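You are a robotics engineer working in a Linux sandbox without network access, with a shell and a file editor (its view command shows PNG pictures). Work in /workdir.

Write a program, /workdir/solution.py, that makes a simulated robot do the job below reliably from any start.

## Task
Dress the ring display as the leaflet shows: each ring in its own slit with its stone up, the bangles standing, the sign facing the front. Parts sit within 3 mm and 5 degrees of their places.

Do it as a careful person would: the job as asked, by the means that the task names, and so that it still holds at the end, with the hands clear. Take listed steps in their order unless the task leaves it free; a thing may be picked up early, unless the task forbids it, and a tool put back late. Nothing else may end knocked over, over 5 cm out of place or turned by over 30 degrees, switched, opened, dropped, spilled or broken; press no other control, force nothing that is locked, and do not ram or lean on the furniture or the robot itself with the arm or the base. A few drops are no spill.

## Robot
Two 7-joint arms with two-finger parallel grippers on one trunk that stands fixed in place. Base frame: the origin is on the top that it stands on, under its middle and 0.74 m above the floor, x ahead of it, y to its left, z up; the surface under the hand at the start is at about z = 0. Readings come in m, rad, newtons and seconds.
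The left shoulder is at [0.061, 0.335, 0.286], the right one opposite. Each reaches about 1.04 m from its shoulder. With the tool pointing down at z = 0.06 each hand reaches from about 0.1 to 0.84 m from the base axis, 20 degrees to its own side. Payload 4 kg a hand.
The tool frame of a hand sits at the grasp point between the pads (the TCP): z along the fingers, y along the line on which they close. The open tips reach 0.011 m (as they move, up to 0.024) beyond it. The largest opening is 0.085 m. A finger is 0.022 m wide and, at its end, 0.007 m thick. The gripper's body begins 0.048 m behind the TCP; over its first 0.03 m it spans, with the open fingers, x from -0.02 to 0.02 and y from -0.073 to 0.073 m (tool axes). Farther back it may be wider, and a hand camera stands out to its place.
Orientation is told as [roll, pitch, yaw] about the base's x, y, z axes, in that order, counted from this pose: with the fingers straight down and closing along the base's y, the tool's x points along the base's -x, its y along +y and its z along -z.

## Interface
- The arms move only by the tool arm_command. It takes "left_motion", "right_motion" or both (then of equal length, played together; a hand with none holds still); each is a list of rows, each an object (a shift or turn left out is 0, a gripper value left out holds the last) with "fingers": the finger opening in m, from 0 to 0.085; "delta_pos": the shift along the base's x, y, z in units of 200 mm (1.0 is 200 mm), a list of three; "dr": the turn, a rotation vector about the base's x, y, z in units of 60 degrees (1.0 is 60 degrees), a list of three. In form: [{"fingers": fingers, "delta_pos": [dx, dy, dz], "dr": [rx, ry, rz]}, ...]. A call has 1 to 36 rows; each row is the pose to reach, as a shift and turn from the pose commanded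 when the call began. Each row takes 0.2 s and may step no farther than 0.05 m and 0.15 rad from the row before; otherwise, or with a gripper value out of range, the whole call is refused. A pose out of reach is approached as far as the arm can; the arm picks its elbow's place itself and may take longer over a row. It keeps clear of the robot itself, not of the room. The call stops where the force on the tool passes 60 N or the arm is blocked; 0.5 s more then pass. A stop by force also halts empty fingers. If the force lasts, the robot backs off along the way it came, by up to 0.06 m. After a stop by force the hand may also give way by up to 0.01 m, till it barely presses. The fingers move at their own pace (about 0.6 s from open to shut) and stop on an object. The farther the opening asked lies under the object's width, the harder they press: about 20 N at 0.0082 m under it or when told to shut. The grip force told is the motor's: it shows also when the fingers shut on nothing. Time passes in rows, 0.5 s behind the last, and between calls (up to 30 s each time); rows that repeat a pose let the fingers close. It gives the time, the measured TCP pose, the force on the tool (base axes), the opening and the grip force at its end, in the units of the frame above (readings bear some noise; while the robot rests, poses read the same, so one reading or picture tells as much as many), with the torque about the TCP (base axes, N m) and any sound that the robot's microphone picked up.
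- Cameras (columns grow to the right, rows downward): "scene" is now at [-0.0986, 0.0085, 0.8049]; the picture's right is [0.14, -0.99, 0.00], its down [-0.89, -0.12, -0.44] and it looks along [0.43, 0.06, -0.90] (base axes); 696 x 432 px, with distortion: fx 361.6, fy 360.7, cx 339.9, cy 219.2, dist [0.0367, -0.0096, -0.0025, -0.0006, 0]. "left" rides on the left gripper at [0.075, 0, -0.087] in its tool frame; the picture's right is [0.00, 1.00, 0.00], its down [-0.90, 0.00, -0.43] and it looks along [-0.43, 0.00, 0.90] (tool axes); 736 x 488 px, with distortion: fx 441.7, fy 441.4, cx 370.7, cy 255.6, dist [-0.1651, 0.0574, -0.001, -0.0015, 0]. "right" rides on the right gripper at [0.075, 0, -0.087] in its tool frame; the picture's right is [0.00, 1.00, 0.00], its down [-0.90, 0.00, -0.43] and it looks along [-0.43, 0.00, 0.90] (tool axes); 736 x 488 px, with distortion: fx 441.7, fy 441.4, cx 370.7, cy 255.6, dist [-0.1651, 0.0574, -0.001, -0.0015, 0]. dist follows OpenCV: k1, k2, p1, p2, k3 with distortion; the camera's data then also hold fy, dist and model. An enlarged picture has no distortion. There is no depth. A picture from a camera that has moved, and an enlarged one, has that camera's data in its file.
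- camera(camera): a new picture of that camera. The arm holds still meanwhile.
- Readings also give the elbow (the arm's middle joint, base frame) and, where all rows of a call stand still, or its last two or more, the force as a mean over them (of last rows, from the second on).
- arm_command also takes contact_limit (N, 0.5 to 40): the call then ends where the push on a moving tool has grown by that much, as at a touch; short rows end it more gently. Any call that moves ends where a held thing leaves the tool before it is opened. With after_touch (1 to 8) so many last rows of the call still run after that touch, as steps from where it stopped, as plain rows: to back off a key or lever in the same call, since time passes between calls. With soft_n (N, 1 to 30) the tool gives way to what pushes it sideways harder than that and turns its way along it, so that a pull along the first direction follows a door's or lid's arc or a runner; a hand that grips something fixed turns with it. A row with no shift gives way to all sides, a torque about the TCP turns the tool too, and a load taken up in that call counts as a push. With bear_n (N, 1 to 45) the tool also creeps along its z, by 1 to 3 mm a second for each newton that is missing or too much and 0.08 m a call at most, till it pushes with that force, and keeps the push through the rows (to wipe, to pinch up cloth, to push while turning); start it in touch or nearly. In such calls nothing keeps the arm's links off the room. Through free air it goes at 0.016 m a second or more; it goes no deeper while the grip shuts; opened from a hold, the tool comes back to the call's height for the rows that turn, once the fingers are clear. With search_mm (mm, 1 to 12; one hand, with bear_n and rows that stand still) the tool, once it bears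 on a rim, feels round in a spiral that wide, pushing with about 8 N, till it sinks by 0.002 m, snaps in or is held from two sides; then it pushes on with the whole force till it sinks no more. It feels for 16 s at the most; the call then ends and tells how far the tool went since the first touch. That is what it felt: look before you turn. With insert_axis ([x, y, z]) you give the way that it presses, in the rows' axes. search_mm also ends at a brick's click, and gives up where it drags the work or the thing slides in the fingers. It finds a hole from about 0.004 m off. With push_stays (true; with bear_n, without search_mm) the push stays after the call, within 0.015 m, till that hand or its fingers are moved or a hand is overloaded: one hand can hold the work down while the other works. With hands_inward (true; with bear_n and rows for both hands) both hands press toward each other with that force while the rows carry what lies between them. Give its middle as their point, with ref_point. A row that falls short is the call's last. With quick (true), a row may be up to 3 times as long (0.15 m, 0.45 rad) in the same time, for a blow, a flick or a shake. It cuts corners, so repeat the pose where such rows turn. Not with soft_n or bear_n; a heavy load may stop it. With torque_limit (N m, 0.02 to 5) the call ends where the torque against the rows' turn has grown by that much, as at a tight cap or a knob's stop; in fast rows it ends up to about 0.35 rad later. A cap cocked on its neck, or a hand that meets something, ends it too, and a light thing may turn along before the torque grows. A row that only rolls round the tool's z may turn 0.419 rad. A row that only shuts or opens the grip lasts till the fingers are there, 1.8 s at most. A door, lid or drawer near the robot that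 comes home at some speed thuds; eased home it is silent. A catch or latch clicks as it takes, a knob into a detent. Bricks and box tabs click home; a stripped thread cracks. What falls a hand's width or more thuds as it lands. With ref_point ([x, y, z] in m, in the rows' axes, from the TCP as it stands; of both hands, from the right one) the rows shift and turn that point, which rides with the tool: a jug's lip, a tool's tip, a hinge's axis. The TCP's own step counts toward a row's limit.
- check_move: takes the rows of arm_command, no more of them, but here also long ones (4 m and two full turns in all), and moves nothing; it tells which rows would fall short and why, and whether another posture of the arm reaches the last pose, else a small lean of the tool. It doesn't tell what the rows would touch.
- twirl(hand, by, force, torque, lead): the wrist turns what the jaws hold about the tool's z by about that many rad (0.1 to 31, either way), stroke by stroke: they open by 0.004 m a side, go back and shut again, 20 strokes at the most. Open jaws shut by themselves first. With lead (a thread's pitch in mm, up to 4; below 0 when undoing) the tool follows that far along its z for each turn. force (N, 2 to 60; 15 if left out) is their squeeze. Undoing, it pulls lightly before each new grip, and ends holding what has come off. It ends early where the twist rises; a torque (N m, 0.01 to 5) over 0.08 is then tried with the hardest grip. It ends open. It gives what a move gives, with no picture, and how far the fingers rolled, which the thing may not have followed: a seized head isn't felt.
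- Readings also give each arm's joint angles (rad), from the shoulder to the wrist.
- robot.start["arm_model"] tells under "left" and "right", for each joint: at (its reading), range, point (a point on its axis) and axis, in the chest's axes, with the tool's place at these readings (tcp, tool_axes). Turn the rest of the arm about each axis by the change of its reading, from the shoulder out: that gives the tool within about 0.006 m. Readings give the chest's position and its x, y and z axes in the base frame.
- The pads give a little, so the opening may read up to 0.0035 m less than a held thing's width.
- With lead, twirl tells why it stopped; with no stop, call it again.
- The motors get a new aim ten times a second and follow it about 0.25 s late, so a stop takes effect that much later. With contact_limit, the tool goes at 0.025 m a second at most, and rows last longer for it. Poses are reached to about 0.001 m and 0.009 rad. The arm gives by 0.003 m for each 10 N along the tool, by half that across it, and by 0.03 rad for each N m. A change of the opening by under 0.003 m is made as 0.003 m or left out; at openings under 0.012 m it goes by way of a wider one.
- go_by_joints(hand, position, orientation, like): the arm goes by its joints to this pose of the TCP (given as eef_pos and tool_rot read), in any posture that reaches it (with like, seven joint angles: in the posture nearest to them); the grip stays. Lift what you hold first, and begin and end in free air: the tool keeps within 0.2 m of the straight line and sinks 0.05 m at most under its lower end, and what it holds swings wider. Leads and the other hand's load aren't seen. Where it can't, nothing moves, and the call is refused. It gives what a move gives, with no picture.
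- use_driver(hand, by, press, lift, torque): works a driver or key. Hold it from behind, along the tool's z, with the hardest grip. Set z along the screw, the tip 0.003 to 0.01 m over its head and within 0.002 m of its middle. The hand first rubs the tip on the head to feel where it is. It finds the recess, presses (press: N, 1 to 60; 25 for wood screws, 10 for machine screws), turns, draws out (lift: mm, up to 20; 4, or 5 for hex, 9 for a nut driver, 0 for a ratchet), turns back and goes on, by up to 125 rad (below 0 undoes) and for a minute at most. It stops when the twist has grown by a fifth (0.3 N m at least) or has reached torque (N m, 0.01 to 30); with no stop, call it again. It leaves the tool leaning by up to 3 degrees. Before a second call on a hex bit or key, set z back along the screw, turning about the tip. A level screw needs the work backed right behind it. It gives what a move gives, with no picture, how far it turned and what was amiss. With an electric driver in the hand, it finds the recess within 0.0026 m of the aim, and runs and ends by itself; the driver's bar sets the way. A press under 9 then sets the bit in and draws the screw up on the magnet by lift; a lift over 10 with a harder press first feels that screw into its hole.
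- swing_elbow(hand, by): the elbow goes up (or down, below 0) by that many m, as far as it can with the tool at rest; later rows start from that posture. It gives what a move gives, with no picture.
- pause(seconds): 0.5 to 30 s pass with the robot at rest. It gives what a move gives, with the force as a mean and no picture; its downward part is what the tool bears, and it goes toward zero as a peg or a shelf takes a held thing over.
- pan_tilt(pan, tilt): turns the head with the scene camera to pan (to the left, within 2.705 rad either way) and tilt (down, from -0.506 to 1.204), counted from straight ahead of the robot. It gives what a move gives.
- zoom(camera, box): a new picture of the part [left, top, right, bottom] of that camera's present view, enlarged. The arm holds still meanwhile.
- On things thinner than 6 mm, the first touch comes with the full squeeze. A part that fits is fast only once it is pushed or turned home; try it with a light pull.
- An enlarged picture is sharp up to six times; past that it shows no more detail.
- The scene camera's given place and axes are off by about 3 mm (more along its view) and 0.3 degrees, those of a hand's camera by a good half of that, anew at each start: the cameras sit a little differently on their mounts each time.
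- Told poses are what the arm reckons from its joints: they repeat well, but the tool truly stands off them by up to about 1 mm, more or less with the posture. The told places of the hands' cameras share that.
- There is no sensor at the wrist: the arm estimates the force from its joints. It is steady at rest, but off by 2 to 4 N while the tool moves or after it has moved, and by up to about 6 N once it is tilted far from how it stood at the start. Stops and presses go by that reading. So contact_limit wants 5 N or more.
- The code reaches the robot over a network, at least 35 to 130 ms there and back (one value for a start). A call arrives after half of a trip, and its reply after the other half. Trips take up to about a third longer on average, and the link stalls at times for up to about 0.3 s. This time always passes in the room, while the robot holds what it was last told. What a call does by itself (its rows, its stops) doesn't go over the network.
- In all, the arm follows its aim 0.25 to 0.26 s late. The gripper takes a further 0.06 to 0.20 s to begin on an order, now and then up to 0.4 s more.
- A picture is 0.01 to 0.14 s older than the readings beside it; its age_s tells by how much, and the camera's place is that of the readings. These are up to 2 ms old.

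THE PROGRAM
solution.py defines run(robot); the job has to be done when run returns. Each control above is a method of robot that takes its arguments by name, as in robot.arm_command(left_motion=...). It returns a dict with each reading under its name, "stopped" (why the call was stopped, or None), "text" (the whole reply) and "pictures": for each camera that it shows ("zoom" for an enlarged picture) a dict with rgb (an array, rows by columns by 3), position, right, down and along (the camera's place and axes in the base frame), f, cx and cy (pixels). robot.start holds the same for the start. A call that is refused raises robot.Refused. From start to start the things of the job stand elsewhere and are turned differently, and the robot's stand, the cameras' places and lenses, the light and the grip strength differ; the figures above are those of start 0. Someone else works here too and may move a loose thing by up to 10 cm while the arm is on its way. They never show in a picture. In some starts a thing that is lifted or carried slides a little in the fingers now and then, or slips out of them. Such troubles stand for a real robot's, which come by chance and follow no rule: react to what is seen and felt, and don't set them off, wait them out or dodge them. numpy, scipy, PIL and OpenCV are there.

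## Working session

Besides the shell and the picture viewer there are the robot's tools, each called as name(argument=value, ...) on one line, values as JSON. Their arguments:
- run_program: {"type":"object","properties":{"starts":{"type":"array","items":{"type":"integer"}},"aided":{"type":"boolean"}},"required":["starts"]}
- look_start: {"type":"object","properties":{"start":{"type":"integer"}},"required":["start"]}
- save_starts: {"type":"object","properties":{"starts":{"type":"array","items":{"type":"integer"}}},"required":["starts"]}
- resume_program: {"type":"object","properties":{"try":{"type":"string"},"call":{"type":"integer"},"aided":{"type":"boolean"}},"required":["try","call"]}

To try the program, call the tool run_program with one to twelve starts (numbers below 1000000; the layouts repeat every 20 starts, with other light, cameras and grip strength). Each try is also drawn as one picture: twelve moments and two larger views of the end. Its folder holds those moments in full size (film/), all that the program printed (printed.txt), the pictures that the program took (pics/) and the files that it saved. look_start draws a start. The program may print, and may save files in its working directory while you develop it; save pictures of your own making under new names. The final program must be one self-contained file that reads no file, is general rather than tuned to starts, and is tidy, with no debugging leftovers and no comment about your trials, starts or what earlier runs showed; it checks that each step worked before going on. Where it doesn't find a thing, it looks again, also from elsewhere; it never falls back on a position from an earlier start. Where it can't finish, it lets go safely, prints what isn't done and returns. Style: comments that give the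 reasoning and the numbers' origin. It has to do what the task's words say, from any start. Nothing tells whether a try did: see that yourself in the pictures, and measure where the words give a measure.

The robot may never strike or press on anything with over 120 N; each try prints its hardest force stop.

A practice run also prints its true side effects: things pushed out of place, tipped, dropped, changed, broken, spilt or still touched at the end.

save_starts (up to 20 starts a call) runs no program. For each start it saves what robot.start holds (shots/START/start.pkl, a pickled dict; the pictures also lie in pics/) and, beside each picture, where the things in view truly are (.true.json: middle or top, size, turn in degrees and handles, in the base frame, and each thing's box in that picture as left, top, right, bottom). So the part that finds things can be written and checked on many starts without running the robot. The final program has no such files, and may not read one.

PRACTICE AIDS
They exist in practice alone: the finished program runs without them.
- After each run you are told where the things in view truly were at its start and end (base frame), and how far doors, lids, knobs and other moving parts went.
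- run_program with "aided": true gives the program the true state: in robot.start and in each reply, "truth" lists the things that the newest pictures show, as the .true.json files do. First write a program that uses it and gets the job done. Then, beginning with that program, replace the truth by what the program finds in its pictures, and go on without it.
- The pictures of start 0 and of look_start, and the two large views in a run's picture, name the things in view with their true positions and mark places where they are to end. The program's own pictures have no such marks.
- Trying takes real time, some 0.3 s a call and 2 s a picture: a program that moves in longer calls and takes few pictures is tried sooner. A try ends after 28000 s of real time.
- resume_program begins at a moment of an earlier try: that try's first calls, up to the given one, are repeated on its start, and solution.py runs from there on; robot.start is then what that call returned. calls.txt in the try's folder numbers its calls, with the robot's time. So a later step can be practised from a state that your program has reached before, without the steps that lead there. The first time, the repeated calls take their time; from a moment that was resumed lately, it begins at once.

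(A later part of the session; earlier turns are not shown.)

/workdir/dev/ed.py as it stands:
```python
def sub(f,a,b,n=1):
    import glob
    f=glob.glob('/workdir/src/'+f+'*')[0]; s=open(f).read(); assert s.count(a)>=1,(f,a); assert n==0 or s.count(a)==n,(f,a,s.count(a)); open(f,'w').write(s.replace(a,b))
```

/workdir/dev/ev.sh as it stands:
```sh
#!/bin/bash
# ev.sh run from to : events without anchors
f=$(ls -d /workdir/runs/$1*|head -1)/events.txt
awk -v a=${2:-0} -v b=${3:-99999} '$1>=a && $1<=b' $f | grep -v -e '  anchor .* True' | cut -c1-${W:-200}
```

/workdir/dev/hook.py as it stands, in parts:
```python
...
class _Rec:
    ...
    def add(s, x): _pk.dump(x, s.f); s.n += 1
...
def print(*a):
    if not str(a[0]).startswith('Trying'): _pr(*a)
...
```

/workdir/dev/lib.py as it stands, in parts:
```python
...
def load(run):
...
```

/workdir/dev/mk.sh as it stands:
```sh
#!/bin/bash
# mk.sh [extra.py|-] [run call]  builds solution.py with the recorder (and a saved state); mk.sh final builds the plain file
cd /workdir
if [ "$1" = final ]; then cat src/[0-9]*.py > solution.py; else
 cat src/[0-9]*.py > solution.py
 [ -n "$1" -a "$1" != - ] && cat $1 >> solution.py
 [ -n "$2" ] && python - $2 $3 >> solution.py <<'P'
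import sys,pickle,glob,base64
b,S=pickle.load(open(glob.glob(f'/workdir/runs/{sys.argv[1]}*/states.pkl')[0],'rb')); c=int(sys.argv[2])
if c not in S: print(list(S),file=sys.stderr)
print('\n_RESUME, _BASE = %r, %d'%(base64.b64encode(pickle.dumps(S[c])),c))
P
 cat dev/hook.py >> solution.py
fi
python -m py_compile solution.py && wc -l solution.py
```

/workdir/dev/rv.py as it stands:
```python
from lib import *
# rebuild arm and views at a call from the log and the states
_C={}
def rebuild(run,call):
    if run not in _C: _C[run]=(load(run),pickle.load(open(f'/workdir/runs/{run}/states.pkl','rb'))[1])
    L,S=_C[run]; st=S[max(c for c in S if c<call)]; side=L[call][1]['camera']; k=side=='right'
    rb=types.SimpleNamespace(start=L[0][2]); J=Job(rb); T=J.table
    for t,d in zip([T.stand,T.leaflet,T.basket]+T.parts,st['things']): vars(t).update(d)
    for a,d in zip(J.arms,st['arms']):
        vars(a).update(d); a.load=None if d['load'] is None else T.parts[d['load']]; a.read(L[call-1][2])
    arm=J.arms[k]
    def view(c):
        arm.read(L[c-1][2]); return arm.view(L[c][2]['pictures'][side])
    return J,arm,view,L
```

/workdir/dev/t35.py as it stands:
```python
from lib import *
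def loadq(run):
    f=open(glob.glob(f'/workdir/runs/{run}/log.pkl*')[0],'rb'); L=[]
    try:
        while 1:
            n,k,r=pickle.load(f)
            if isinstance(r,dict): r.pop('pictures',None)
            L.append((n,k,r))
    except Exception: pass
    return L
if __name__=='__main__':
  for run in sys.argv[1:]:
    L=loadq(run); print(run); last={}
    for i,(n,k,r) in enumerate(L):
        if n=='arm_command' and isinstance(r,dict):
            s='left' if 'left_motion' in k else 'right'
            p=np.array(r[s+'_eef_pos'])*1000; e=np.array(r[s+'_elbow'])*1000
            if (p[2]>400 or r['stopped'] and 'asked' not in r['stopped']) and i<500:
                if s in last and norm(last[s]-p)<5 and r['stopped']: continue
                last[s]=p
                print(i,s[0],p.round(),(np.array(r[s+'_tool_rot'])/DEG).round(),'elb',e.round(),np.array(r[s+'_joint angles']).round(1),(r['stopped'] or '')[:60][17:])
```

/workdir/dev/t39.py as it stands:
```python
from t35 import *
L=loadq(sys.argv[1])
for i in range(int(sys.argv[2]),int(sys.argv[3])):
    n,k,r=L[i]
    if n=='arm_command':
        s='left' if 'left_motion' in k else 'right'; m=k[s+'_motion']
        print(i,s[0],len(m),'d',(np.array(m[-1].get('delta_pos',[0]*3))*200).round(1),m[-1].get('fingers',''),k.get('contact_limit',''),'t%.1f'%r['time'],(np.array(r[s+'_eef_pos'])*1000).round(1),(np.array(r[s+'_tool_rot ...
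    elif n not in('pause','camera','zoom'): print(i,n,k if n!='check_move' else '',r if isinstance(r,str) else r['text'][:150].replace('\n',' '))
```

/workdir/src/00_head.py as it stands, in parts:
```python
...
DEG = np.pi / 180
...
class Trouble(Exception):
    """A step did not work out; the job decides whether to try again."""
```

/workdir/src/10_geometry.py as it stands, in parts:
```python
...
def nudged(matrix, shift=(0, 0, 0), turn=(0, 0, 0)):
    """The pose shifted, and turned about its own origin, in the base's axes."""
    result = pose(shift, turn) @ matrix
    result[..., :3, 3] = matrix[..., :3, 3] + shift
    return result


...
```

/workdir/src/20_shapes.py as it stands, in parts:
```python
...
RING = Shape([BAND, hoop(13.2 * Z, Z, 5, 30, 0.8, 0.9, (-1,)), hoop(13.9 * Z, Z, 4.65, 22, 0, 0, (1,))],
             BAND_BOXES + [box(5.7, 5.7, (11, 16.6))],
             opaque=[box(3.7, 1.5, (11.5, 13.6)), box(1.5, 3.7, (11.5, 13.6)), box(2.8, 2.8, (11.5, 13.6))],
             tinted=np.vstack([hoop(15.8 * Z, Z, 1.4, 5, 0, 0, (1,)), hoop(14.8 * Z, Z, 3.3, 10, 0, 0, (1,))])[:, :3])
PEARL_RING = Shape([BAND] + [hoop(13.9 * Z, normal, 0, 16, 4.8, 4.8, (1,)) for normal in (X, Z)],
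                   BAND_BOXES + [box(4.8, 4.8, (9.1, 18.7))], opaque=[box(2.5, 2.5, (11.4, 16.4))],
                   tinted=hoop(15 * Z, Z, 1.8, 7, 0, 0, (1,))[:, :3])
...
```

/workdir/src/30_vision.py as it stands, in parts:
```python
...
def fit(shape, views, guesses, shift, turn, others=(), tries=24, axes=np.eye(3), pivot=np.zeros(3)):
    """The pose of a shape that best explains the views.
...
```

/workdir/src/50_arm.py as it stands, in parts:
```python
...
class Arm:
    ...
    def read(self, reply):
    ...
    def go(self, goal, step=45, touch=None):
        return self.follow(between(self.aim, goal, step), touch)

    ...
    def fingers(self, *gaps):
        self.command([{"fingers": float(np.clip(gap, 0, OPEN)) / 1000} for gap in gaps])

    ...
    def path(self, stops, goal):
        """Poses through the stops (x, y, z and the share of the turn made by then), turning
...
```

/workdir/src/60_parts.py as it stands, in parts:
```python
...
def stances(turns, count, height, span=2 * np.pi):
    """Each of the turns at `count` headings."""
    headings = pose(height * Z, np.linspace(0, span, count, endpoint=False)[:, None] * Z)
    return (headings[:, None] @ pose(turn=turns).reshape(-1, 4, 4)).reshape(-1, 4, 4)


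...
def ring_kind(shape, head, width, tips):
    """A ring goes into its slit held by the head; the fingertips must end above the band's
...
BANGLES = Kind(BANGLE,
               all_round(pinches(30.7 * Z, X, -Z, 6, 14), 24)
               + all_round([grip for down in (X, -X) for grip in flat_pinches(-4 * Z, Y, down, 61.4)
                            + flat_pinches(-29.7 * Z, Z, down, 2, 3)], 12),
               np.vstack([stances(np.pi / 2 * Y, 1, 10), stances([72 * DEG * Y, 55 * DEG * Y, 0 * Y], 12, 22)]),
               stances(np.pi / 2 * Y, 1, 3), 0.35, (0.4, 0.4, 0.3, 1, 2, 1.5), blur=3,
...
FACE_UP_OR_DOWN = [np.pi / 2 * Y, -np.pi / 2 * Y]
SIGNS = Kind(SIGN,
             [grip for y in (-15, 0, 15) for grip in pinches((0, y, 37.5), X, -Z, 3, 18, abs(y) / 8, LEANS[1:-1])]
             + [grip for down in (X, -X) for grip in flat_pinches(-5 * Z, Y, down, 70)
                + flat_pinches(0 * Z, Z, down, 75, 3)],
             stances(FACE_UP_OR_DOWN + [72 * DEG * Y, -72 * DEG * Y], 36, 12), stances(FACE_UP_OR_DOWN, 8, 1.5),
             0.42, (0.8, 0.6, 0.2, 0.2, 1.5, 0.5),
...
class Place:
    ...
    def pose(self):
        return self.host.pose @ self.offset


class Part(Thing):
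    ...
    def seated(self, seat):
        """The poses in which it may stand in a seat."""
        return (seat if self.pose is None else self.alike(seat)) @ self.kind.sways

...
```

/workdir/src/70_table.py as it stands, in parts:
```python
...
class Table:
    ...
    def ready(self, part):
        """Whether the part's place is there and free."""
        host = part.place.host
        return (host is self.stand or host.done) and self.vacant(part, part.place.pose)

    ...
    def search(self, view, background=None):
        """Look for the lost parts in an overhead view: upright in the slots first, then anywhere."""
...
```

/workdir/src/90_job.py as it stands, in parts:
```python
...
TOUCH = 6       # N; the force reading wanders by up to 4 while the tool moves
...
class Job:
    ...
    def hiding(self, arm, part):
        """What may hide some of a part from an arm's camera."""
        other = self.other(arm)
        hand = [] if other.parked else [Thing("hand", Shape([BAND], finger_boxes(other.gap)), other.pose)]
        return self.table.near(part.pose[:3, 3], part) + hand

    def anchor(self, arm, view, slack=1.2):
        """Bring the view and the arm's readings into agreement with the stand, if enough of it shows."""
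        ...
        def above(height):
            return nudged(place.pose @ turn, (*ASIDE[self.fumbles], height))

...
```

```bash
cd /workdir/runs; for d in 023* 024* 025* 026*; do [ -f $d/events.txt ] && awk -v d=$d '/grasp gap/{g=$0} /PUT pearl/{ if(g!=""){p=$0; gg=g; g=""; w=1} } /TAKE/{g=""} w&&/load d/{split(gg,a,"grasp gap"); split($0,b,"load d"); split(p,c,"ring"); print d, a[2], "|", substr(c[2],1,38), "| load", substr(b[2],1,36); w=0}' $d/events.txt; done
```

```text
023_start0  10.0 err (-0.3 -0.4 -0.5|-0.0 0.1 0.2) |  (223.2 -248.1 53.8|-1.4 0.3 -0.4) lef | load  (0.2 -0.2 0.1|-0.9 -0.9 1.2) *q0.31
023_start21  10.1 err (0.2 0.4 -0.0|0.3 -0.1 -0.1) |  (229.2 -357.6 57.7|22.4 0.1 1.1) righ | load  (-0.4 -0.6 0.2|-2.0 0.6 -0.0) *q0.4
023_start22  9.9 err (0.1 -0.1 0.2|-0.1 0.2 -0.1) |  (217.8 -195.9 54.6|-1.3 -0.1 -0.0) le | load  (0.1 -0.0 -0.2|-0.7 0.7 0.3) *q0.39
024_start40  9.9 err (0.1 0.0 0.0|-0.1 0.0 0.0) |  (222.9 -251.2 54.3|-2.5 -0.1 -0.8) le | load  (-0.5 0.6 -1.2|1.6 0.4 1.4) *q0.48 
024_start41  9.9 err (0.2 -0.0 -0.2|-0.0 0.2 -0.2) |  (211.7 -345.8 57.9|23.3 0.7 -0.8) rig | load  (0.4 0.2 0.1|0.6 -0.2 1.9) *q0.39 c
024_start42  9.2 err (0.2 1.3 -2.0|-0.3 0.2 0.3) |  (217.0 -198.6 52.6|-1.7 -0.2 -0.1) le | load  (-0.1 3.2 0.7|12.8 1.7 -1.8) *q0.50
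025_start43  10.0 err (0.3 -0.3 -0.3|0.1 -0.1 -0.0) |  (213.4 -248.3 54.7|-1.6 0.3 -0.7) lef | load  (0.6 -0.4 0.3|-1.6 -2.5 1.0) *q0.34
025_start43  27.5 err (0.6 -0.5 -0.2|-0.2 -0.1 0.1) |  (151.2 -246.8 50.0|0.9 82.2 -107.5) l | load  (-0.3 -0.9 0.2|3.4 -0.8 0.7) *q0.55
025_start43  20.8 err (-0.2 -0.1 -0.1|-0.0 0.1 0.0) |  (336.8 250.2 51.0|3.2 82.3 1.9) left  | load  (-0.3 -0.0 0.6|-0.2 -0.8 0.3) *q0.5
025_start43  10.0 err (0.1 0.1 -0.1|0.1 -0.2 0.3) |  (361.1 -0.0 160.1|-1.1 41.0 -90.6) ri | load  (-0.6 0.1 0.4|1.0 -0.9 0.5) *q0.51 
025_start44  10.1 err (0.3 -0.4 -0.4|-0.3 0.1 -0.3) |  (215.3 -345.3 53.1|-1.0 0.5 0.0) left | load  (0.3 -0.2 0.6|-0.8 0.5 -0.1) *q0.44
025_start45  9.9 err (0.3 -0.4 -0.5|-0.1 0.1 0.2) |  (211.6 -251.3 54.2|-1.6 -0.4 -0.4) le | load  (0.3 -0.2 0.3|-0.5 0.7 0.6) *q0.51 
025_start46  10.1 err (0.0 -0.1 0.2|-0.1 -0.0 0.1) |  (223.3 -247.0 54.9|-2.0 -0.4 -0.5) le | load  (-0.3 0.4 0.6|2.0 -1.6 -0.8) *q0.31
025_start47  10.0 err (-0.0 0.3 0.8|-0.1 0.2 0.0) |  (220.1 -247.6 54.9|-2.4 -0.4 0.7) lef | load  (-0.4 0.3 -0.9|1.2 0.8 -0.4) *q0.50
025_start48  10.1 err (-0.2 -0.6 -0.2|0.0 0.2 0.1) |  (220.5 -199.3 55.0|-1.5 -0.4 -0.2) le | load  (-0.3 -0.5 0.3|-2.0 1.0 0.1) *q0.48
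025_start49  9.9 err (0.6 0.8 -0.4|-0.0 -0.1 0.3) |  (172.3 -345.8 54.9|-1.4 0.6 0.0) left | load  (-0.3 0.0 -0.3|-0.8 -0.1 0.6) *q0.2
025_start49  9.9 err (-0.7 0.4 -0.8|0.2 -0.2 0.3) |  (240.7 -11.9 63.6|4.9 -0.3 0.3) left  | load  (0.3 0.3 0.0|1.5 0.2 -0.2) *q0.42 c
025_start54  9.9 err (-0.3 0.0 -0.1|-0.2 -0.0 0.1) |  (221.9 -251.5 54.5|-1.6 -0.2 -0.3) le | load  (0.1 0.3 0.5|0.1 1.0 0.5) *q0.55 c0
025_start54  9.9 err (0.0 -0.1 0.1|-0.1 -0.3 -0.1) |  (287.3 82.5 65.2|5.4 -0.0 179.8) left | load  (0.0 0.5 -0.2|1.7 -0.5 -0.2) *q0.39
026_start50  9.9 err (-0.2 0.3 0.3|-0.2 -0.2 0.1) |  (218.5 -255.9 55.4|-1.9 0.2 -0.3) lef | load  (0.7 0.4 1.0|1.7 0.2 0.3) *q0.45 c0
026_start51  10.0 err (0.4 -0.5 0.3|0.1 0.2 -0.2) |  (219.0 -198.3 55.1|-1.9 -0.6 0.5) lef | load  (-0.0 -0.1 0.4|-0.9 1.5 -0.5) *q0.4
026_start52  10.0 err (0.4 -0.1 -0.3|-0.1 -0.1 -0.0) |  (223.7 -302.0 54.3|-1.6 -0.1 -0.4) le | load  (0.5 -0.1 0.2|-1.8 1.1 1.2) *q0.50 
026_start53  9.9 err (0.5 0.2 -0.2|-0.1 -0.1 0.0) |  (215.3 -248.6 54.8|-1.5 0.3 -0.5) lef | load  (0.3 0.3 0.1|1.8 0.2 0.3) *q0.53 c0
026_start55  9.9 err (0.2 0.4 -0.6|0.1 0.3 0.0) |  (221.0 -249.4 56.8|17.5 -0.3 0.3) lef | load  (-0.5 -0.8 -0.1|-2.6 0.1 0.0) *q0.4
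026_start56  10.1 err (0.1 -0.2 0.7|0.1 0.2 -0.0) |  (218.3 -253.7 55.2|-1.3 0.4 -0.2) lef | load  (-0.0 -2.1 0.0|-8.2 0.8 -0.7) *q0.4
026_start57  9.9 err (0.2 -0.1 -0.1|-0.1 0.2 0.0) |  (224.7 -242.5 54.4|-1.9 -0.4 0.1) lef | load  (-0.0 0.2 -0.2|0.7 0.8 -0.3) *q0.57
026_start58  10.0 err (0.4 0.4 -0.4|-0.0 -0.1 -0.1) |  (216.2 -252.7 57.8|-31.3 0.5 1.0) lef | load  (1.2 4.0 -0.3|18.4 -0.7 -2.0) *q0.5
026_start59  10.0 err (0.2 0.0 0.3|0.1 -0.0 -0.0) |  (221.6 -244.1 54.5|-1.8 -0.3 -0.4) le | load  (0.1 -0.1 0.0|-0.9 0.7 0.2) *q0.53 
026_start65  10.0 err (-0.1 0.0 -0.1|-0.1 0.1 0.3) |  (225.4 -251.7 54.2|-1.5 0.1 -0.5) lef | load  (-0.0 0.0 0.1|-0.7 0.4 0.3) *q0.45 
026_start66  10.1 err (-0.2 0.1 0.0|-0.1 0.2 -0.1) |  (213.0 -251.0 55.4|-1.8 -0.1 0.3) lef | load  (0.4 0.4 0.6|2.3 0.6 0.2) *q0.49 c0
026_start67  9.9 err (-0.1 0.7 -0.4|-0.0 0.1 0.1) |  (222.0 -250.8 54.6|-1.6 0.7 -0.7) lef | load  (1.0 3.9 0.1|15.8 1.3 -0.8) *q0.58 
026_start67  21.1 err (-0.3 -0.3 -0.3|-0.2 -0.1 0.9) |  (338.1 93.9 50.3|-3.1 83.0 -127.4) le | load  (0.2 0.5 -0.3|-0.0 0.3 -0.0) *q0.48
026_start67  9.9 err (-0.2 0.1 -0.3|0.2 -0.1 0.1) |  (360.4 69.4 120.5|-5.4 33.1 -95.6) ri | load  (-0.3 0.2 0.2|1.3 -0.7 1.2) *q0.46 
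```

```bash
cd /workdir; cat > /tmp/e1.py <<'E'
import sys; sys.path.insert(0,'dev')
from ed import sub
sub('90','''        arm.go(above(place.depth + 4) @ inv(arm.hold), 5)
        arm.go(above(place.drop or -3) @ inv(arm.hold), 1.5, TOUCH)
''','''        if not arm.go(above(place.depth + 4) @ inv(arm.hold), 4, TOUCH):
            arm.go(above(place.drop or -3) @ inv(arm.hold), 1.5, TOUCH)
''')
sub('90','''            arm.go(above(place.depth + 12) @ inv(arm.hold), 5)
            raise Trouble(f"the {part.name} did not go in")
''','''            arm.go(above(place.depth + 12) @ inv(arm.hold), 5)
            if part.kind in (SIGNS, BANGLES):
                self.sound(arm, above(place.depth))
            raise Trouble(f"the {part.name} did not go in")
''')
sub('90','''    def put(self, plan):
''','''    def sound(self, arm, at_rim):
        """Edge on, the camera cannot tell how far a sign or a bangle has slid down in the
        fingers. A touch on the rim beside its slot can."""
        beside = at_rim @ pose((arm.gap + 2.5) * X)
        arm.go(nudged(beside, 18 * Z) @ inv(arm.hold), 4, TOUCH)
        if arm.go(nudged(beside, -4 * Z) @ inv(arm.hold), 1.5, TOUCH):
            arm.hold = inv(arm.pose) @ nudged(arm.load.pose, (beside - arm.load.pose)[2, 3] * Z)
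        arm.go(nudged(beside, 18 * Z) @ inv(arm.hold), 5)

    def put(self, plan):
''')
sub('60','''             stances(FACE_UP_OR_DOWN + [72 * DEG * Y, -72 * DEG * Y], 36, 12), stances(FACE_UP_OR_DOWN, 8, 1.5),
''','''             np.vstack([stances(FACE_UP_OR_DOWN + [72 * DEG * Y, -72 * DEG * Y], 36, 12), stances(0 * Z, 36, 46)]),
             stances(FACE_UP_OR_DOWN, 8, 1.5),
''')
sub('60','''def ring_kind(shape, head, width, tips):''','''def ring_kind(shape, head, width, tips=10.1):''')
sub('60','ring_kind(RING, 13.3, 12.4, 10.1), ring_kind(PEARL_RING, 13.9, 10, 10.6)','ring_kind(RING, 13.3, 12.4), ring_kind(PEARL_RING, 13.9, 10)')
sub('60','tilt: float = 4.1 ','tilt: float = 3.6 ')
sub('60','0.2 * self.tries, 5.2)','0.2 * self.tries, 4.8)')
E
python /tmp/e1.py; dev/mk.sh -; cat dev/t42.py; W=250 dev/ev.sh 026_start58 600 700 | grep -E 'SURVEY|SET' 
```

```text
2060 solution.py
from lib import *
# t42.py RUN endcall [names to lose]: replay the survey that ended at that call, from the saved state before it
def replay(run,end,lose=()):
    L=load(run); b,S=pickle.load(open(f'/workdir/runs/{run}/states.pkl','rb'))
    def robot(end):
        i=max(j for j in range(end+1) if L[j][0]=='pan_tilt'); q=[r for n,k,r in L[i+1:i+12] if n in('camera','zoom')]
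        return types.SimpleNamespace(pan_tilt=lambda **k:0,camera=lambda **k:q.pop(0),zoom=lambda **k:q.pop(0))
    first=[j for j,x in enumerate(L) if x[0]=='pan_tilt'][0]
    T=Table(robot(first)); 
    if end>first+12:
        T.survey(); st=S[max(c for c in S if c<=end)]
        for t,d in zip([T.stand,T.leaflet,T.basket]+T.parts,st['things']): vars(t).update(d)
        T.robot=robot(end)
    for p in T.parts:
        if p.name in lose: p.lose()
    return T
if __name__=='__main__':
    T=replay(sys.argv[1],int(sys.argv[2]),sys.argv[3:]); w=Table.weigh; log={}
    def weigh(self,part,*a,**k):
        r=w(self,part,*a,**k); log.setdefault(part,[]).append(r); return r
    Table.weigh=weigh; srch=Table.search
    def search(self,view,*a):
        global V; V=view; srch(self,view,*a)
    Table.search=search
    t=time.time(); T.survey(); print('t %.1f'%(time.time()-t))
    for p in T.parts:
        if len(log.get(p,[]))>(1 if int(sys.argv[2])>60 else 12) or p.pose is None:
            print(p.name,None if p.pose is None else show(p.pose))
            for e,f in sorted(log[p],key=lambda x:-x[0])[:6]: print('   %.2f q%.2f c%.2f v%.2f m%.2f'%(e,f.quality,f.coverage,f.evenness,p.match(V,f.pose)),show(f.pose).round())
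    cv2.imwrite('/workdir/v/a.png',draw(V,[(p.shape,p.pose) for p in T.parts if p.pose is not None],1))
 607  732.1 SET DOWN
 626  749.4 SURVEY (266.3 -2.7 24.1|0.0 0.0 -0.2) sign (352.3 251.2 34.2|-49.9 52.5 155.0)
 645  774.4 SURVEY (266.3 -2.7 24.1|0.0 0.0 -0.2) sign (352.8 251.7 33.4|-50.2 52.3 155.0)
 664  799.1 SURVEY (266.3 -2.7 24.1|0.0 0.0 -0.2) sign (353.5 251.8 32.3|-49.7 52.7 155.2)
 683  823.5 SURVEY (266.3 -2.7 24.1|0.0 0.0 -0.2) sign None
```

```bash
cd /workdir/dev; python t42.py 026_start58 626 sign; python t42.py 026_start58 683 sign | tail -8; python - <<'E'
from t35 import *
import glob,os
# do the fixed things keep their places relative to the deck, at start and end?
seen={}
for d in sorted(glob.glob('/workdir/runs/02[56]*')):
    L=loadq(os.path.basename(d)); trs=[r['truth'] for n,k,r in L if isinstance(r,dict) and r.get('truth') and n=='camera' and k['camera']=='scene']
    for tr in (trs[0],trs[-1]):
        tr=tr['things'] if isinstance(tr,dict) else tr
        deck=[x for x in tr if 'deck' in x['name']]
        if not deck: print('no deck',[x['name'] for x in tr]); break
        for x in tr:
            if not any(w in x['name'] for w in('cocktail','frame','pad','block','display bangle','season')):
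                seen.setdefault(x['name'],set()).add(tuple(((np.array(x['centre'])-deck[0]['centre'])[:2]*200).round().astype(int)*5)+(x['yaw']%180,))
for k,v in seen.items(): print(k,len(v),[tuple(map(int,a)) for a in list(v)[:6]])
E
```

```text
t 9.4
sign [342.85 245.01  45.44   0.39  -1.42  -0.85]
   0.57 q0.75 c0.75 v1.00 m0.91 [343. 245.  45.   0.  -1.  -1.]
   0.56 q0.75 c0.75 v1.00 m0.90 [343. 245.  45.   0.  -1.  -1.]
   0.22 q0.25 c0.33 v0.00 m0.88 [383. 249.   9. -70. -69. -70.]
   0.22 q0.28 c0.52 v0.00 m0.87 [374. 273.  45.  -3.   0. -96.]
   0.22 q0.36 c0.65 v0.00 m0.87 [374. 292.  45.   0.   2. 113.]
   0.21 q0.35 c0.52 v0.00 m0.85 [ 372.  260.   45.    6.    1. -129.]
t 9.3
sign [342.95 245.06  45.56   0.52  -1.63  -0.7 ]
   0.57 q0.75 c0.75 v1.00 m0.90 [343. 245.  46.   1.  -2.  -1.]
   0.56 q0.75 c0.75 v1.00 m0.91 [343. 245.  45.   0.  -1.  -1.]
   0.22 q0.23 c0.45 v0.00 m0.88 [379. 254.  21. -46. -64. -77.]
   0.22 q0.30 c0.43 v0.00 m0.88 [367. 225.  45.  -0.  -0. -63.]
   0.22 q0.35 c0.65 v0.00 m0.87 [374. 292.  45.   0.   2. 113.]
   0.22 q0.27 c0.52 v0.00 m0.87 [374. 273.  45.  -3.   0. -96.]
no deck ['empty ring frame', 'slotted ring pad', 'empty ring frame', 'slotted ring pad', 'pink cocktail ring', 'blue cocktail ring', 'black cocktail ring', 'slotted bangle block', 'round gold display bangle', 'round silver display bangle', 'new season sign']
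no deck ['empty ring frame', 'slotted ring pad', 'empty ring frame', 'slotted ring pad', 'white pearl cocktail ring', 'pink cocktail ring', 'red cocktail ring', 'orange cocktail ring', 'blue cocktail ring', 'green cocktail ring', 'purple cocktail ring', 'black cocktail ring', 'slotted bangle block', 'round gold display bangle', 'round silver display bangle', 'new season sign']
no deck ['empty ring frame', 'slotted ring pad', 'empty ring frame', 'slotted ring pad', 'red cocktail ring', 'orange cocktail ring', 'blue cocktail ring', 'green cocktail ring', 'purple cocktail ring', 'slotted bangle block', 'round gold display bangle', 'round silver display bangle', 'new season sign']
no deck ['empty ring frame', 'slotted ring pad', 'empty ring frame', 'slotted ring pad', 'white pearl cocktail ring', 'pink cocktail ring', 'red cocktail ring', 'orange cocktail ring', 'blue cocktail ring', 'green cocktail ring', 'purple cocktail ring', 'black cocktail ring', 'slotted bangle block', 'round gold display bangle', 'round silver display bangle', 'new season sign']
no deck ['empty ring frame', 'slotted ring pad', 'empty ring frame', 'slotted ring pad', 'white pearl cocktail ring', 'pink cocktail ring', 'red cocktail ring', 'orange cocktail ring', 'blue cocktail ring', 'purple cocktail ring', 'black cocktail ring', 'slotted bangle block', 'round gold display bangle', 'round silver display bangle', 'new season sign']
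no deck ['empty ring frame', 'slotted ring pad', 'empty ring frame', 'slotted ring pad', 'white pearl cocktail ring', 'pink cocktail ring', 'blue cocktail ring', 'green cocktail ring', 'black cocktail ring', 'slotted bangle block', 'round gold display bangle', 'round silver display bangle', 'new season sign']
no deck ['empty ring frame', 'slotted ring pad', 'empty ring frame', 'slotted ring pad', 'white pearl cocktail ring', 'pink cocktail ring', 'red cocktail ring', 'orange cocktail ring', 'blue cocktail ring', 'green cocktail ring', 'purple cocktail ring', 'black cocktail ring', 'slotted bangle block', 'round gold display bangle', 'round silver display bangle', 'new season sign']
no deck ['empty ring frame', 'slotted ring pad', 'empty ring frame', 'slotted ring pad', 'black cocktail ring', 'slotted bangle block', 'round gold display bangle', 'round silver display bangle', 'new season sign']
no deck ['empty ring frame', 'slotted ring pad', 'empty ring frame', 'slotted ring pad', 'white pearl cocktail ring', 'pink cocktail ring', 'red cocktail ring', 'orange cocktail ring', 'blue cocktail ring', 'green cocktail ring', 'purple cocktail ring', 'black cocktail ring', 'slotted bangle block', 'round gold display bangle', 'round silver display bangle', 'new season sign']
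no deck ['empty ring frame', 'slotted ring pad', 'empty ring frame', 'slotted ring pad', 'white pearl cocktail ring', 'pink cocktail ring', 'red cocktail ring', 'orange cocktail ring', 'blue cocktail ring', 'green cocktail ring', 'purple cocktail ring', 'black cocktail ring', 'slotted bangle block', 'round gold display bangle', 'round silver display bangle', 'new season sign']
no deck ['empty ring frame', 'slotted ring pad', 'empty ring frame', 'slotted ring pad', 'white pearl cocktail ring', 'pink cocktail ring', 'red cocktail ring', 'orange cocktail ring', 'blue cocktail ring', 'green cocktail ring', 'purple cocktail ring', 'black cocktail ring', 'slotted bangle block', 'round gold display bangle', 'round silver display bangle', 'new season sign']
no deck ['empty ring frame', 'slotted ring pad', 'empty ring frame', 'slotted ring pad', 'white pearl cocktail ring', 'pink cocktail ring', 'red cocktail ring', 'orange cocktail ring', 'blue cocktail ring', 'green cocktail ring', 'purple cocktail ring', 'black cocktail ring', 'slotted bangle block', 'round gold display bangle', 'round silver display bangle', 'new season sign']
no deck ['empty ring frame', 'slotted ring pad', 'empty ring frame', 'slotted ring pad', 'white pearl cocktail ring', 'pink cocktail ring', 'red cocktail ring', 'orange cocktail ring', 'blue cocktail ring', 'green cocktail ring', 'purple cocktail ring', 'black cocktail ring', 'slotted bangle block', 'round gold display bangle', 'round silver display bangle', 'new season sign']
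no deck ['empty ring frame', 'slotted ring pad', 'empty ring frame', 'slotted ring pad', 'white pearl cocktail ring', 'pink cocktail ring', 'red cocktail ring', 'orange cocktail ring', 'blue cocktail ring', 'green cocktail ring', 'purple cocktail ring', 'black cocktail ring', 'slotted bangle block', 'round gold display bangle', 'round silver display bangle', 'new season sign']
no deck ['empty ring frame', 'slotted ring pad', 'empty ring frame', 'slotted ring pad', 'white pearl cocktail ring', 'pink cocktail ring', 'red cocktail ring', 'orange cocktail ring', 'blue cocktail ring', 'green cocktail ring', 'purple cocktail ring', 'black cocktail ring', 'slotted bangle block', 'round gold display bangle', 'round silver display bangle', 'new season sign']
no deck ['empty ring frame', 'slotted ring pad', 'empty ring frame', 'slotted ring pad', 'white pearl cocktail ring', 'pink cocktail ring', 'red cocktail ring', 'orange cocktail ring', 'blue cocktail ring', 'green cocktail ring', 'purple cocktail ring', 'black cocktail ring', 'slotted bangle block', 'round gold display bangle', 'round silver display bangle', 'new season sign']
no deck ['empty ring frame', 'slotted ring pad', 'empty ring frame', 'slotted ring pad', 'white pearl cocktail ring', 'pink cocktail ring', 'red cocktail ring', 'orange cocktail ring', 'blue cocktail ring', 'green cocktail ring', 'purple cocktail ring', 'black cocktail ring', 'slotted bangle block', 'round gold display bangle', 'round silver display bangle', 'new season sign']
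no deck ['empty ring frame', 'slotted ring pad', 'empty ring frame', 'slotted ring pad', 'white pearl cocktail ring', 'pink cocktail ring', 'red cocktail ring', 'orange cocktail ring', 'blue cocktail ring', 'green cocktail ring', 'purple cocktail ring', 'black cocktail ring', 'slotted bangle block', 'round gold display bangle', 'round silver display bangle', 'new season sign']
no deck ['empty ring frame', 'slotted ring pad', 'empty ring frame', 'slotted ring pad', 'pink cocktail ring', 'blue cocktail ring', 'slotted bangle block', 'round gold display bangle', 'round silver display bangle', 'new season sign']
no deck ['empty ring frame', 'slotted ring pad', 'empty ring frame', 'slotted ring pad', 'red cocktail ring', 'green cocktail ring', 'slotted bangle block', 'round gold display bangle', 'round silver display bangle', 'new season sign']
```

```bash
cd /workdir; W=190 dev/ev.sh 026_start58 270 291; cd dev; python t39.py 026_start58 283 292 | cut -c1-260; cd ..; W=190 dev/ev.sh 026_start58 480 515;  W=190 dev/ev.sh 026_start57 | grep -B5 -A6 'pad did not'
```

```text
 271  360.5   host d (-0.2 -0.1 0.0|-0.0 -0.0 0.0) q0.51 c0.73 s0.15
 271  360.5   see pink ring (262.9 81.3 42.2|-0.3 -0.5 -179.3) q0.44 c0.67 s0.09 / *q0.43 c0.67 s0.09 m0.67 DONE off (-0.2 0.2 0.1|-0.3 -0.5 0.8) T [264  84  46] tilt 0
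 271  360.5 TAKE pearl ring (216.3 -252.7 25.6|-2.2 0.8 -1.4) left w10 c0.0 C3 tool (211.8 -251.3 60.7|2.2 -0.8 178.6) -> (288.7 81.4 78.0|-0.0 -0.0 -0.1) 
 281  382.0   see pearl ring (216.7 -252.4 25.5|-1.5 -0.2 -0.1) q0.54 c0.61 s0.14 / *q0.53 c0.61 s0.14 m0.75  T [ 219 -250   30] tilt 1
 285  384.9   see pearl ring (216.8 -252.3 25.4|-1.3 -0.4 0.3) q0.54 c1.24 s0.29 / *q0.54 c1.24 s0.29 m0.74  T [ 219 -250   30] tilt 1
 290  392.4 TROUBLE the left arm stopped short: out of reach
 290  392.4 TAKE pearl ring (216.8 -252.3 25.4|-1.3 -0.4 0.3) left w10 c0.0 C2 tool (221.6 -251.5 60.5|-1.3 -0.4 0.3) -> (288.7 81.4 78.0|-0.0 -0.0 -0.1) 
283 l 2 d [ -0.8 -31.2 -49.6]   t383.8 [ 213.3 -248.8   73.6] [  1.4   0.1 179.9] gap 22.4 0.1 [-0.3  0.7  1.1] [ 1.2  0.9 -0.1  1.2  0.1  1.  -1.4] 
286 l 7 d [  0.1  -0.4 -13. ]  6 t387.6 [ 213.8 -248.5   60.2] [   1.4    0.5 -179.7] gap 22.4 0.0 [0.7 0.  1.6] [ 1.2  0.9 -0.1  1.3  0.1  1.  -1.4] 
287 l 1 d [-0.2 -0.8  0.4]  6 t388.5 [ 213.7 -249.2   61. ] [   1.4    0.5 -179.7] gap 22.4 0.0 [ 1.1 -0.1  1.2] [ 1.2  0.9 -0.1  1.3  0.1  1.  -1.4] 
288 l 1 d [0 0 0] 0.0  t390.1 [ 214.6 -252.    67.7] [   1.9    0.7 -179.7] gap 0.0 28.5 [-0.6 -0.3 -0.6] [ 1.2  0.9 -0.1  1.3  0.1  1.  -1.4] stopped in row 1 (left hand): the held thing left the tool; the comman
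289 l 1 d [0 0 0] 0.0224  t391.3 [ 214.5 -251.9   67.3] [   1.9    0.7 -179.7] gap 22.8 0.0 [-1.3  0.3 -0.4] [ 1.2  0.9 -0.1  1.3  0.1  1.  -1.4] 
290 l 3 d [-0.2  0.6 25. ]   t392.4 [ 214.2 -251.6   92.4] [   2.     0.7 -179.7] gap 22.8 0.1 [-0.5 -0.5 -0.1] [ 1.2  0.9 -0.1  1.2  0.1  1.  -1.4] 
291 check_move  every row is in reach
 481  602.1   see block (384.8 -313.8 21.1|-0.1 0.2 69.2) q0.64 c1.67 s0.57 / *q0.64 c1.67 s0.57 m0.85  T [ 386 -311   22] tilt 0
 483  606.5   grasp gap 58.0 err (-0.2 -0.2 -0.8|-0.1 0.2 0.0)
 485  608.8 PUT block (384.6 -313.9 56.3|-0.2 0.2 69.2) right w58 c0.0 C0 tool (384.5 -314.0 75.7|0.2 -0.0 -110.8) -> (251.9 -70.6 51.5|0.0 0.2 179.8) 
 493  616.8   load d (-0.3 -0.0 -0.3|0.1 0.2 -0.1) q0.45 c0.78 s0.11 / q0.45 c0.78 s0.12 / *q0.45 c0.78 s0.11 off (-1.4 -0.0 16.7|0.1 0.5 -0.4)T [253 -68  50] tilt 0
 495  621.6   touch F [-1.9 -0.2  1.7] off (0.1 0.1 -0.2|-0.0 0.2 -0.3)
 495  621.6   release off (0.1 0.1 -0.2|-0.0 0.2 -0.3) F [-1.9 -0.2  1.7]
 499  626.1 TROUBLE the block is not where it was
 499  626.1 TAKE block (252.2 -70.5 31.9|-0.0 0.2 -0.5) right w58 c0.0 C1 tool (252.3 -70.5 50.5|0.0 -0.2 179.5) -> (252.1 -70.6 50.7|0.0 -0.0 179.8) 
 504  629.7   see block (252.5 -70.7 32.1|0.0 0.0 -0.6) q0.53 c0.85 s0.19 / q0.53 c0.81 s0.19 m0.98 DONE off (0.3 -0.1 0.0|0.0 0.0 -0.4) T [254 -68  33] tilt 0
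 504  629.7 TAKE gold bangle (366.3 -207.4 44.1|0.0 1.2 -0.0) right w6 c0.0 C1 tool (367.1 -207.4 85.2|-1.2 0.0 -90.0) -> (236.5 -70.6 104.5|0.0 0.0 -90.6) 
 509  636.4   see gold bangle (366.7 -207.3 44.2|0.0 0.6 -0.1) q0.62 c0.54 s0.17 / *q0.64 c0.55 s0.18 m0.51  T [ 369 -205   45] tilt 0
 513  638.9   see gold bangle (366.8 -207.6 43.7|-0.0 0.6 -0.6) q0.58 c1.26 s0.34 / *q0.55 c1.26 s0.30 m0.74  T [ 369 -205   45] tilt 0
 515  642.8   grasp gap 6.0 err (-0.1 -0.2 -0.5|-0.2 0.1 -0.1)
 109  156.4   grasp gap 39.1 err (0.3 -0.3 0.0|-0.0 -0.2 -0.0)
 111  158.7 PUT pad (394.5 205.1 53.7|-0.3 -0.3 154.5) right w39 c0.0 C3 tool (394.9 204.8 78.4|-0.3 -0.5 154.5) -> (259.1 90.9 61.4|0.0 -0.2 -179.3) 
 118  163.6   load d (-0.0 0.0 0.1|0.0 -0.3 -0.1) *q0.60 c0.79 s0.23 / q0.60 c0.79 s0.23 off (0.3 0.2 26.6|-0.2 -0.4 -0.0)T [254  83  59] tilt 0
 118  163.6   host d (-0.2 0.2 0.0|0.0 0.0 0.1) q0.44 c0.19 s0.02
 120  167.3   touch F [-1.  -0.1  0.1] off (0.4 -0.5 14.6|-0.1 -0.2 -0.1)
 121  168.5 TROUBLE the pad did not go in
 121  168.5 PUT pad (257.6 91.3 58.5|-0.1 -0.2 -179.3) right w39 c0.0 C3 tool (257.9 91.3 83.1|-0.1 -0.1 -179.2) -> (258.7 91.0 61.3|-0.0 0.1 -179.1) 
 128  172.6   load d (-0.0 0.0 0.1|-0.1 -0.1 0.1) *q0.61 c0.79 s0.24 / q0.61 c0.79 s0.25 off (0.2 -0.7 26.6|-0.1 0.2 0.0)T [254  84  59] tilt 1
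 128  172.6   host d (-0.1 -0.1 0.0|0.0 0.0 -0.3) q0.44 c0.19 s0.03
 130  177.2   release off (-0.3 0.2 5.1|-0.1 0.2 0.3) F [-0.2  0.6  2.2]
 134  181.9   host d (0.8 -0.3 -0.0|0.0 0.0 0.2) q0.56 c0.52 s0.13
 134  181.9   see pad (258.7 90.8 32.1|0.0 0.0 0.4) q0.78 c0.80 s0.38 / q0.76 c0.81 s0.36 m0.86 DONE off (-0.6 0.2 -0.0|0.0 -0.0 -0.3) T [254  83  33] tilt 0
```

```bash
cd /workdir/dev; cat > t47.py <<'E'
# quality of hand-camera fits by kind
import glob,re,sys,numpy as np
S={};Lo={}
for pre in sys.argv[1:]:
  for d in sorted(glob.glob('/workdir/runs/%s*'%pre)):
    for l in open(d+'/events.txt'):
        m=re.search(r' see (\w+)( ring| bangle)? \(',l)
        if m:
            k=(m[2] or m[1]).strip(); k='pearl' if m[1]=='pearl' else k
            q=re.findall(r'(\*?)q([\d.]+) c([\d.]+)',l); b=[x for x in q if x[0]] or q[-1:]
            S.setdefault((k,'placed' if ' off ' in l else 'source'),[]).append(float(b[0][1]))
        m=re.search(r' lose (\w+)( ring| bangle)? (.*)',l)
        if m: Lo.setdefault((m[2] or m[1]).strip(),[]).append(d[-11:-8]+d[-2:]+':'+'/'.join(re.findall(r'q([\d.]+)',m[3])))
for k,v in sorted(S.items()): print(k,len(v),np.sort(v)[:6],np.median(v))
for k,v in Lo.items(): print(k,v)
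E
python t47.py 025 026
```

```text
('bangle', 'placed') 40 [0.41 0.42 0.42 0.42 0.43 0.43] 0.49
('bangle', 'source') 80 [0.55 0.56 0.56 0.56 0.56 0.56] 0.62
('block', 'placed') 20 [0.53 0.58 0.59 0.64 0.64 0.65] 0.675
('block', 'source') 45 [0.61 0.62 0.64 0.65 0.65 0.66] 0.72
('frame', 'placed') 40 [0.42 0.42 0.44 0.44 0.45 0.45] 0.49
('frame', 'source') 82 [0.47 0.47 0.49 0.51 0.55 0.55] 0.625
('pad', 'placed') 46 [0.65 0.65 0.65 0.66 0.67 0.68] 0.75
('pad', 'source') 83 [0.58 0.6  0.64 0.64 0.64 0.65] 0.74
('pearl', 'placed') 26 [0.36 0.38 0.39 0.4  0.42 0.43] 0.61
('pearl', 'source') 74 [0.42 0.43 0.43 0.45 0.47 0.47] 0.53
('ring', 'placed') 184 [0.25 0.28 0.29 0.3  0.31 0.32] 0.48
('ring', 'source') 287 [0.26 0.27 0.29 0.3  0.3  0.3 ] 0.4
('sign', 'placed') 27 [0.43 0.46 0.53 0.55 0.55 0.56] 0.65
('sign', 'source') 47 [0.43 0.45 0.47 0.5  0.52 0.52] 0.61
frame ['02543:0.30/0.29', '02667:0.32/0.32']
ring ['02543:0.25/0.20', '02543:0.64/0.09', '02545:0.49/0.49', '02545:0.50/0.49', '02545:0.52/0.50', '02546:0.54/0.42', '02667:0.02/0.00']
pad ['02546:0.58/0.37', '02547:0.77/0.40']
sign ['02546:0.52/0.36', '02546:0.37/0.28', '02546:0.51/0.36', '02546:0.49/0.32', '02546:0.46/0.40', '02546:0.30/0.27', '02546:0.51/0.15', '02546:0.53/0.31', '02658:0.69/0.70', '02658:0.64/0.18', '02658:0.62/0.04', '02658:0.65/0.02', '02658:0.39/0.39', '02658:0.35/0.30', '02658:0.66/0.14', '02658:0.60/0.19']
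block ['02547:0.76/0.76', '02547:0.75/0.75', '02652:0.65/0.35']
```

```bash
cd /workdir/dev; cat > t48.py <<'E'
# quality of false fits in empty seats, in the looks after a put
from rv import *
import re,rv
out={}
for run in sys.argv[1:]:
    ev=open(f'/workdir/runs/{run}/events.txt').read().split('\n')
    calls=[int(l.split()[0]) for l in ev if ' see ' in l and 'DONE' in l]
    for c in calls[:6]+calls[8:9]+calls[12:15]:
        J,arm,view,L=rebuild(run,c); b,S=pickle.load(open(f'/workdir/runs/{run}/states.pkl','rb'))
        st=S[min(k for k in S if k>=c)]
        for t,d in zip([J.table.stand,J.table.leaflet,J.table.basket]+J.table.parts,st['things']): vars(t).update(d)
        arm.load=None; v=view(c); J.anchor(arm,v)
        for p in J.table.parts:
            if not p.done and p.pose is not None and J.table.ready(p) and norm((p.place.pose-arm.pose)[:2,3])<(30 if p.sort=='ring' else 95):
                old=p.pose; p.pose=p.place.pose; others=J.hiding(arm,p); k=p.kind
                f=fit(p.shape,[v],p.pose,3,7*DEG,others,60)
                r=max([fit(p.shape,[v],g,k.play[:3],np.array(k.play[3:])*DEG,others,12,p.pose[:3,:3]) for g in p.seated(p.pose)],key=lambda f:f.score)
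                if r.coverage>.15: out.setdefault(p.sort,[]).append((round(f.quality,2),round(r.quality,2)))
                p.pose=old
    rv._C.clear()
for k,v in out.items(): v=np.array(v); print(k,len(v),'free',np.sort(v[:,0])[::-1][:8],'seated',np.sort(v[:,1])[::-1][:8])
E
time python t48.py 026_start50 026_start53 026_start56 026_start57 026_start66 026_start65
```

```text
frame 6 free [0.6  0.53 0.45 0.45 0.44 0.43] seated [0.22 0.2  0.2  0.2  0.19 0.19]
pad 23 free [0.29 0.28 0.28 0.27 0.27 0.27 0.27 0.27] seated [0.27 0.24 0.24 0.23 0.23 0.23 0.22 0.22]
block 16 free [0.3  0.25 0.23 0.23 0.23 0.21 0.21 0.2 ] seated [0.14 0.13 0.12 0.11 0.1  0.1  0.1  0.1 ]
ring 43 free [0.37 0.29 0.25 0.25 0.25 0.25 0.24 0.24] seated [0.37 0.3  0.29 0.29 0.28 0.28 0.28 0.28]
bangle 18 free [0.53 0.5  0.49 0.47 0.43 0.43 0.28 0.27] seated [0.23 0.2  0.2  0.2  0.2  0.2  0.15 0.14]
sign 19 free [0.58 0.52 0.48 0.44 0.43 0.42 0.4  0.38] seated [0.39 0.34 0.33 0.21 0.17 0.14 0.12 0.12]
real	0m44.006s
user	0m44.146s
sys	0m0.352s
```

```bash
cd /workdir; sed -n 1,80p src/30_vision.py; cat src/[0-9]*.py | awk 'length>120{print NR": "length": "$0}'; cat dev/ed.py
```

```text
# ---------------------------------------------------------------- vision

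BLURS = (12, 8, 5, 3, 1.8, 1)   # px; a fit goes from coarse to fine
CLUTTER = 0.3                   # the edge support that a wrong pose gets by chance
BORDER = np.array([40, 20])     # px; straightening a barrel-shaped picture pushes its rim outward
TINT = 0.25                     # the right colour counts about as much as a clear outline


class View:
    """A picture as an ideal pinhole camera at a known pose would have taken it."""

    def __init__(self, rgb, usable, camera, focal, centre):
        self.rgb, self.usable, self.camera, self.focal = rgb, usable, camera, focal
        self.centre = np.array(centre, float)
        self.white = None   # the colour that the deck's top has for this camera
        self.fields = {}

    @classmethod
    def of(cls, picture, camera=None):
        if camera is None:
            camera = told_camera(picture)
        rgb, focal = picture["rgb"], picture["f"]
        centre = np.array([picture["cx"], picture["cy"]])
        usable = np.full(rgb.shape[:2], 255, np.uint8)
        if "dist" in picture:
            lens = np.array([[focal, 0, centre[0]], [0, picture["fy"], centre[1]], [0, 0, 1]])
            centre = centre + BORDER
            ideal = np.array([[focal, 0, centre[0]], [0, focal, centre[1]], [0, 0, 1]])
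            maps = cv2.initUndistortRectifyMap(lens, np.array(picture["dist"], float), None, ideal,
                                               tuple(rgb.shape[1::-1] + 2 * BORDER), cv2.CV_32FC1)
            rgb = cv2.remap(rgb, *maps, cv2.INTER_CUBIC, borderMode=cv2.BORDER_REPLICATE)
            usable = cv2.remap(usable, *maps, cv2.INTER_NEAREST)
        return cls(rgb, cv2.erode(usable, np.ones((5, 5)), borderValue=0), camera, focal, centre)

    @property
    def eye(self):
        return self.camera[:3, 3]

    @property
    def lens(self):
        return np.array([[self.focal, 0, self.centre[0]], [0, self.focal, self.centre[1]], [0, 0, 1]])

    def pixels(self, local):
        """Where points in the camera's own frame show."""
        return local[..., :2] / np.maximum(local[..., 2:], 1) * self.focal + self.centre

    def project(self, points):
        return self.pixels(apply(inv(self.camera), points))

    def rays(self, pixels):
        flat = (pixels - self.centre) / self.focal
        return np.concatenate([flat, np.ones_like(flat[..., :1])], -1) @ self.camera[:3, :3].T

    def at_height(self, pixels, z):
        rays = self.rays(pixels)
        return self.eye + rays * (z - self.eye[2])[..., None] / np.minimum(rays[..., 2:], -0.05)

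    def shows(self, pixels):
        return lookup(self.usable, pixels, cv2.INTER_NEAREST) > 0

    def blank(self, points, margin=3):
        """Leave out the part of the picture that a convex body covers."""
        local = apply(inv(self.camera), points)
        if local[:, 2].min() > 5:
            hull = cv2.convexHull(np.clip(self.pixels(local), -9999, 9999).astype(np.int32))
            cv2.fillConvexPoly(self.usable, hull, 0)
            cv2.polylines(self.usable, [hull], True, 0, 2 * margin)

    @cached_property
    def edgels(self):
        """Edge points, found to a part of a pixel, with their doubled direction."""
        # Logarithms make an edge in the hand's shadow count like one in the light.
        image = cv2.GaussianBlur(np.log(self.rgb.astype(np.float32) + 20), (0, 0), 0.9)
        gx, gy = (cv2.Scharr(image, -1, dx, 1 - dx, scale=1 / 32) for dx in (1, 0))
        tensor = cv2.GaussianBlur(np.dstack([(gx * gx - gy * gy).sum(2), 2 * (gx * gy).sum(2)]), (0, 0), 0.6)
        strength = np.sqrt(cv2.magnitude(tensor[..., 0].copy(), tensor[..., 1].copy()))
        grain = max(2.5 * np.median(strength), 0.006)
        rows, columns = np.nonzero((strength > 0.6 * grain) & (self.usable > 0))
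        doubled, here = unit(tensor[rows, columns]), strength[rows, columns]
        heading = np.arctan2(doubled[:, 1], doubled[:, 0]) / 2
252: 124: BLOCK = slotted(box(35, 29, 13), row_of(BANGLE_SLOTS, 6.6, 26.1, (-2, 13)), 6, True, grid((-29, 0, 29), (-18, 0, 18), [13]))
299: 121:                + [line((side * x, -90, z), (side * x, 90, z), 10) for side in (1, -1) for x, z in ((142, 84), (137, 0))],
822: 122:                 self.aim = nudged(leg[-1], share * (self.pose - leg[-1])[:3, 3], share * rotvec(self.pose @ inv(leg[-1])))
1111: 121:            "frame": (0.78, 0.82, 0.92), "pad": (0.79, 0.81, 0.89), "block": (0.97, 0.9, 1.01), "sign": (0.9, 0.85, 0.96)}
1206: 125:     part + (60, y, 0) for y in (-330, 330) for part in (box(53, 27, (0, 345)), box(40, 40, (0, 345)), box(27, 53, (0, 345)))]
1212: 121:         self.stand, self.leaflet, self.basket = Thing("stand", STAND), Thing("leaflet", LEAFLET), Thing("basket", BASKET)
1539: 124:         return slots + [Place(stand, spot, cost=2 * DETOUR) for spot in spots if self.table.vacant(part, stand.pose @ spot)]
1750: 123:         if hand_room(tool[None], gap, self.obstacles(arm, part))[0] < 0.3 - part.daring or arm.posture(tool[None])[0] < -8:
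def sub(f,a,b,n=1):
    import glob
    f=glob.glob('/workdir/src/'+f+'*')[0]; s=open(f).read(); assert s.count(a)>=1,(f,a); assert n==0 or s.count(a)==n,(f,a,s.count(a)); open(f,'w').write(s.replace(a,b))
```

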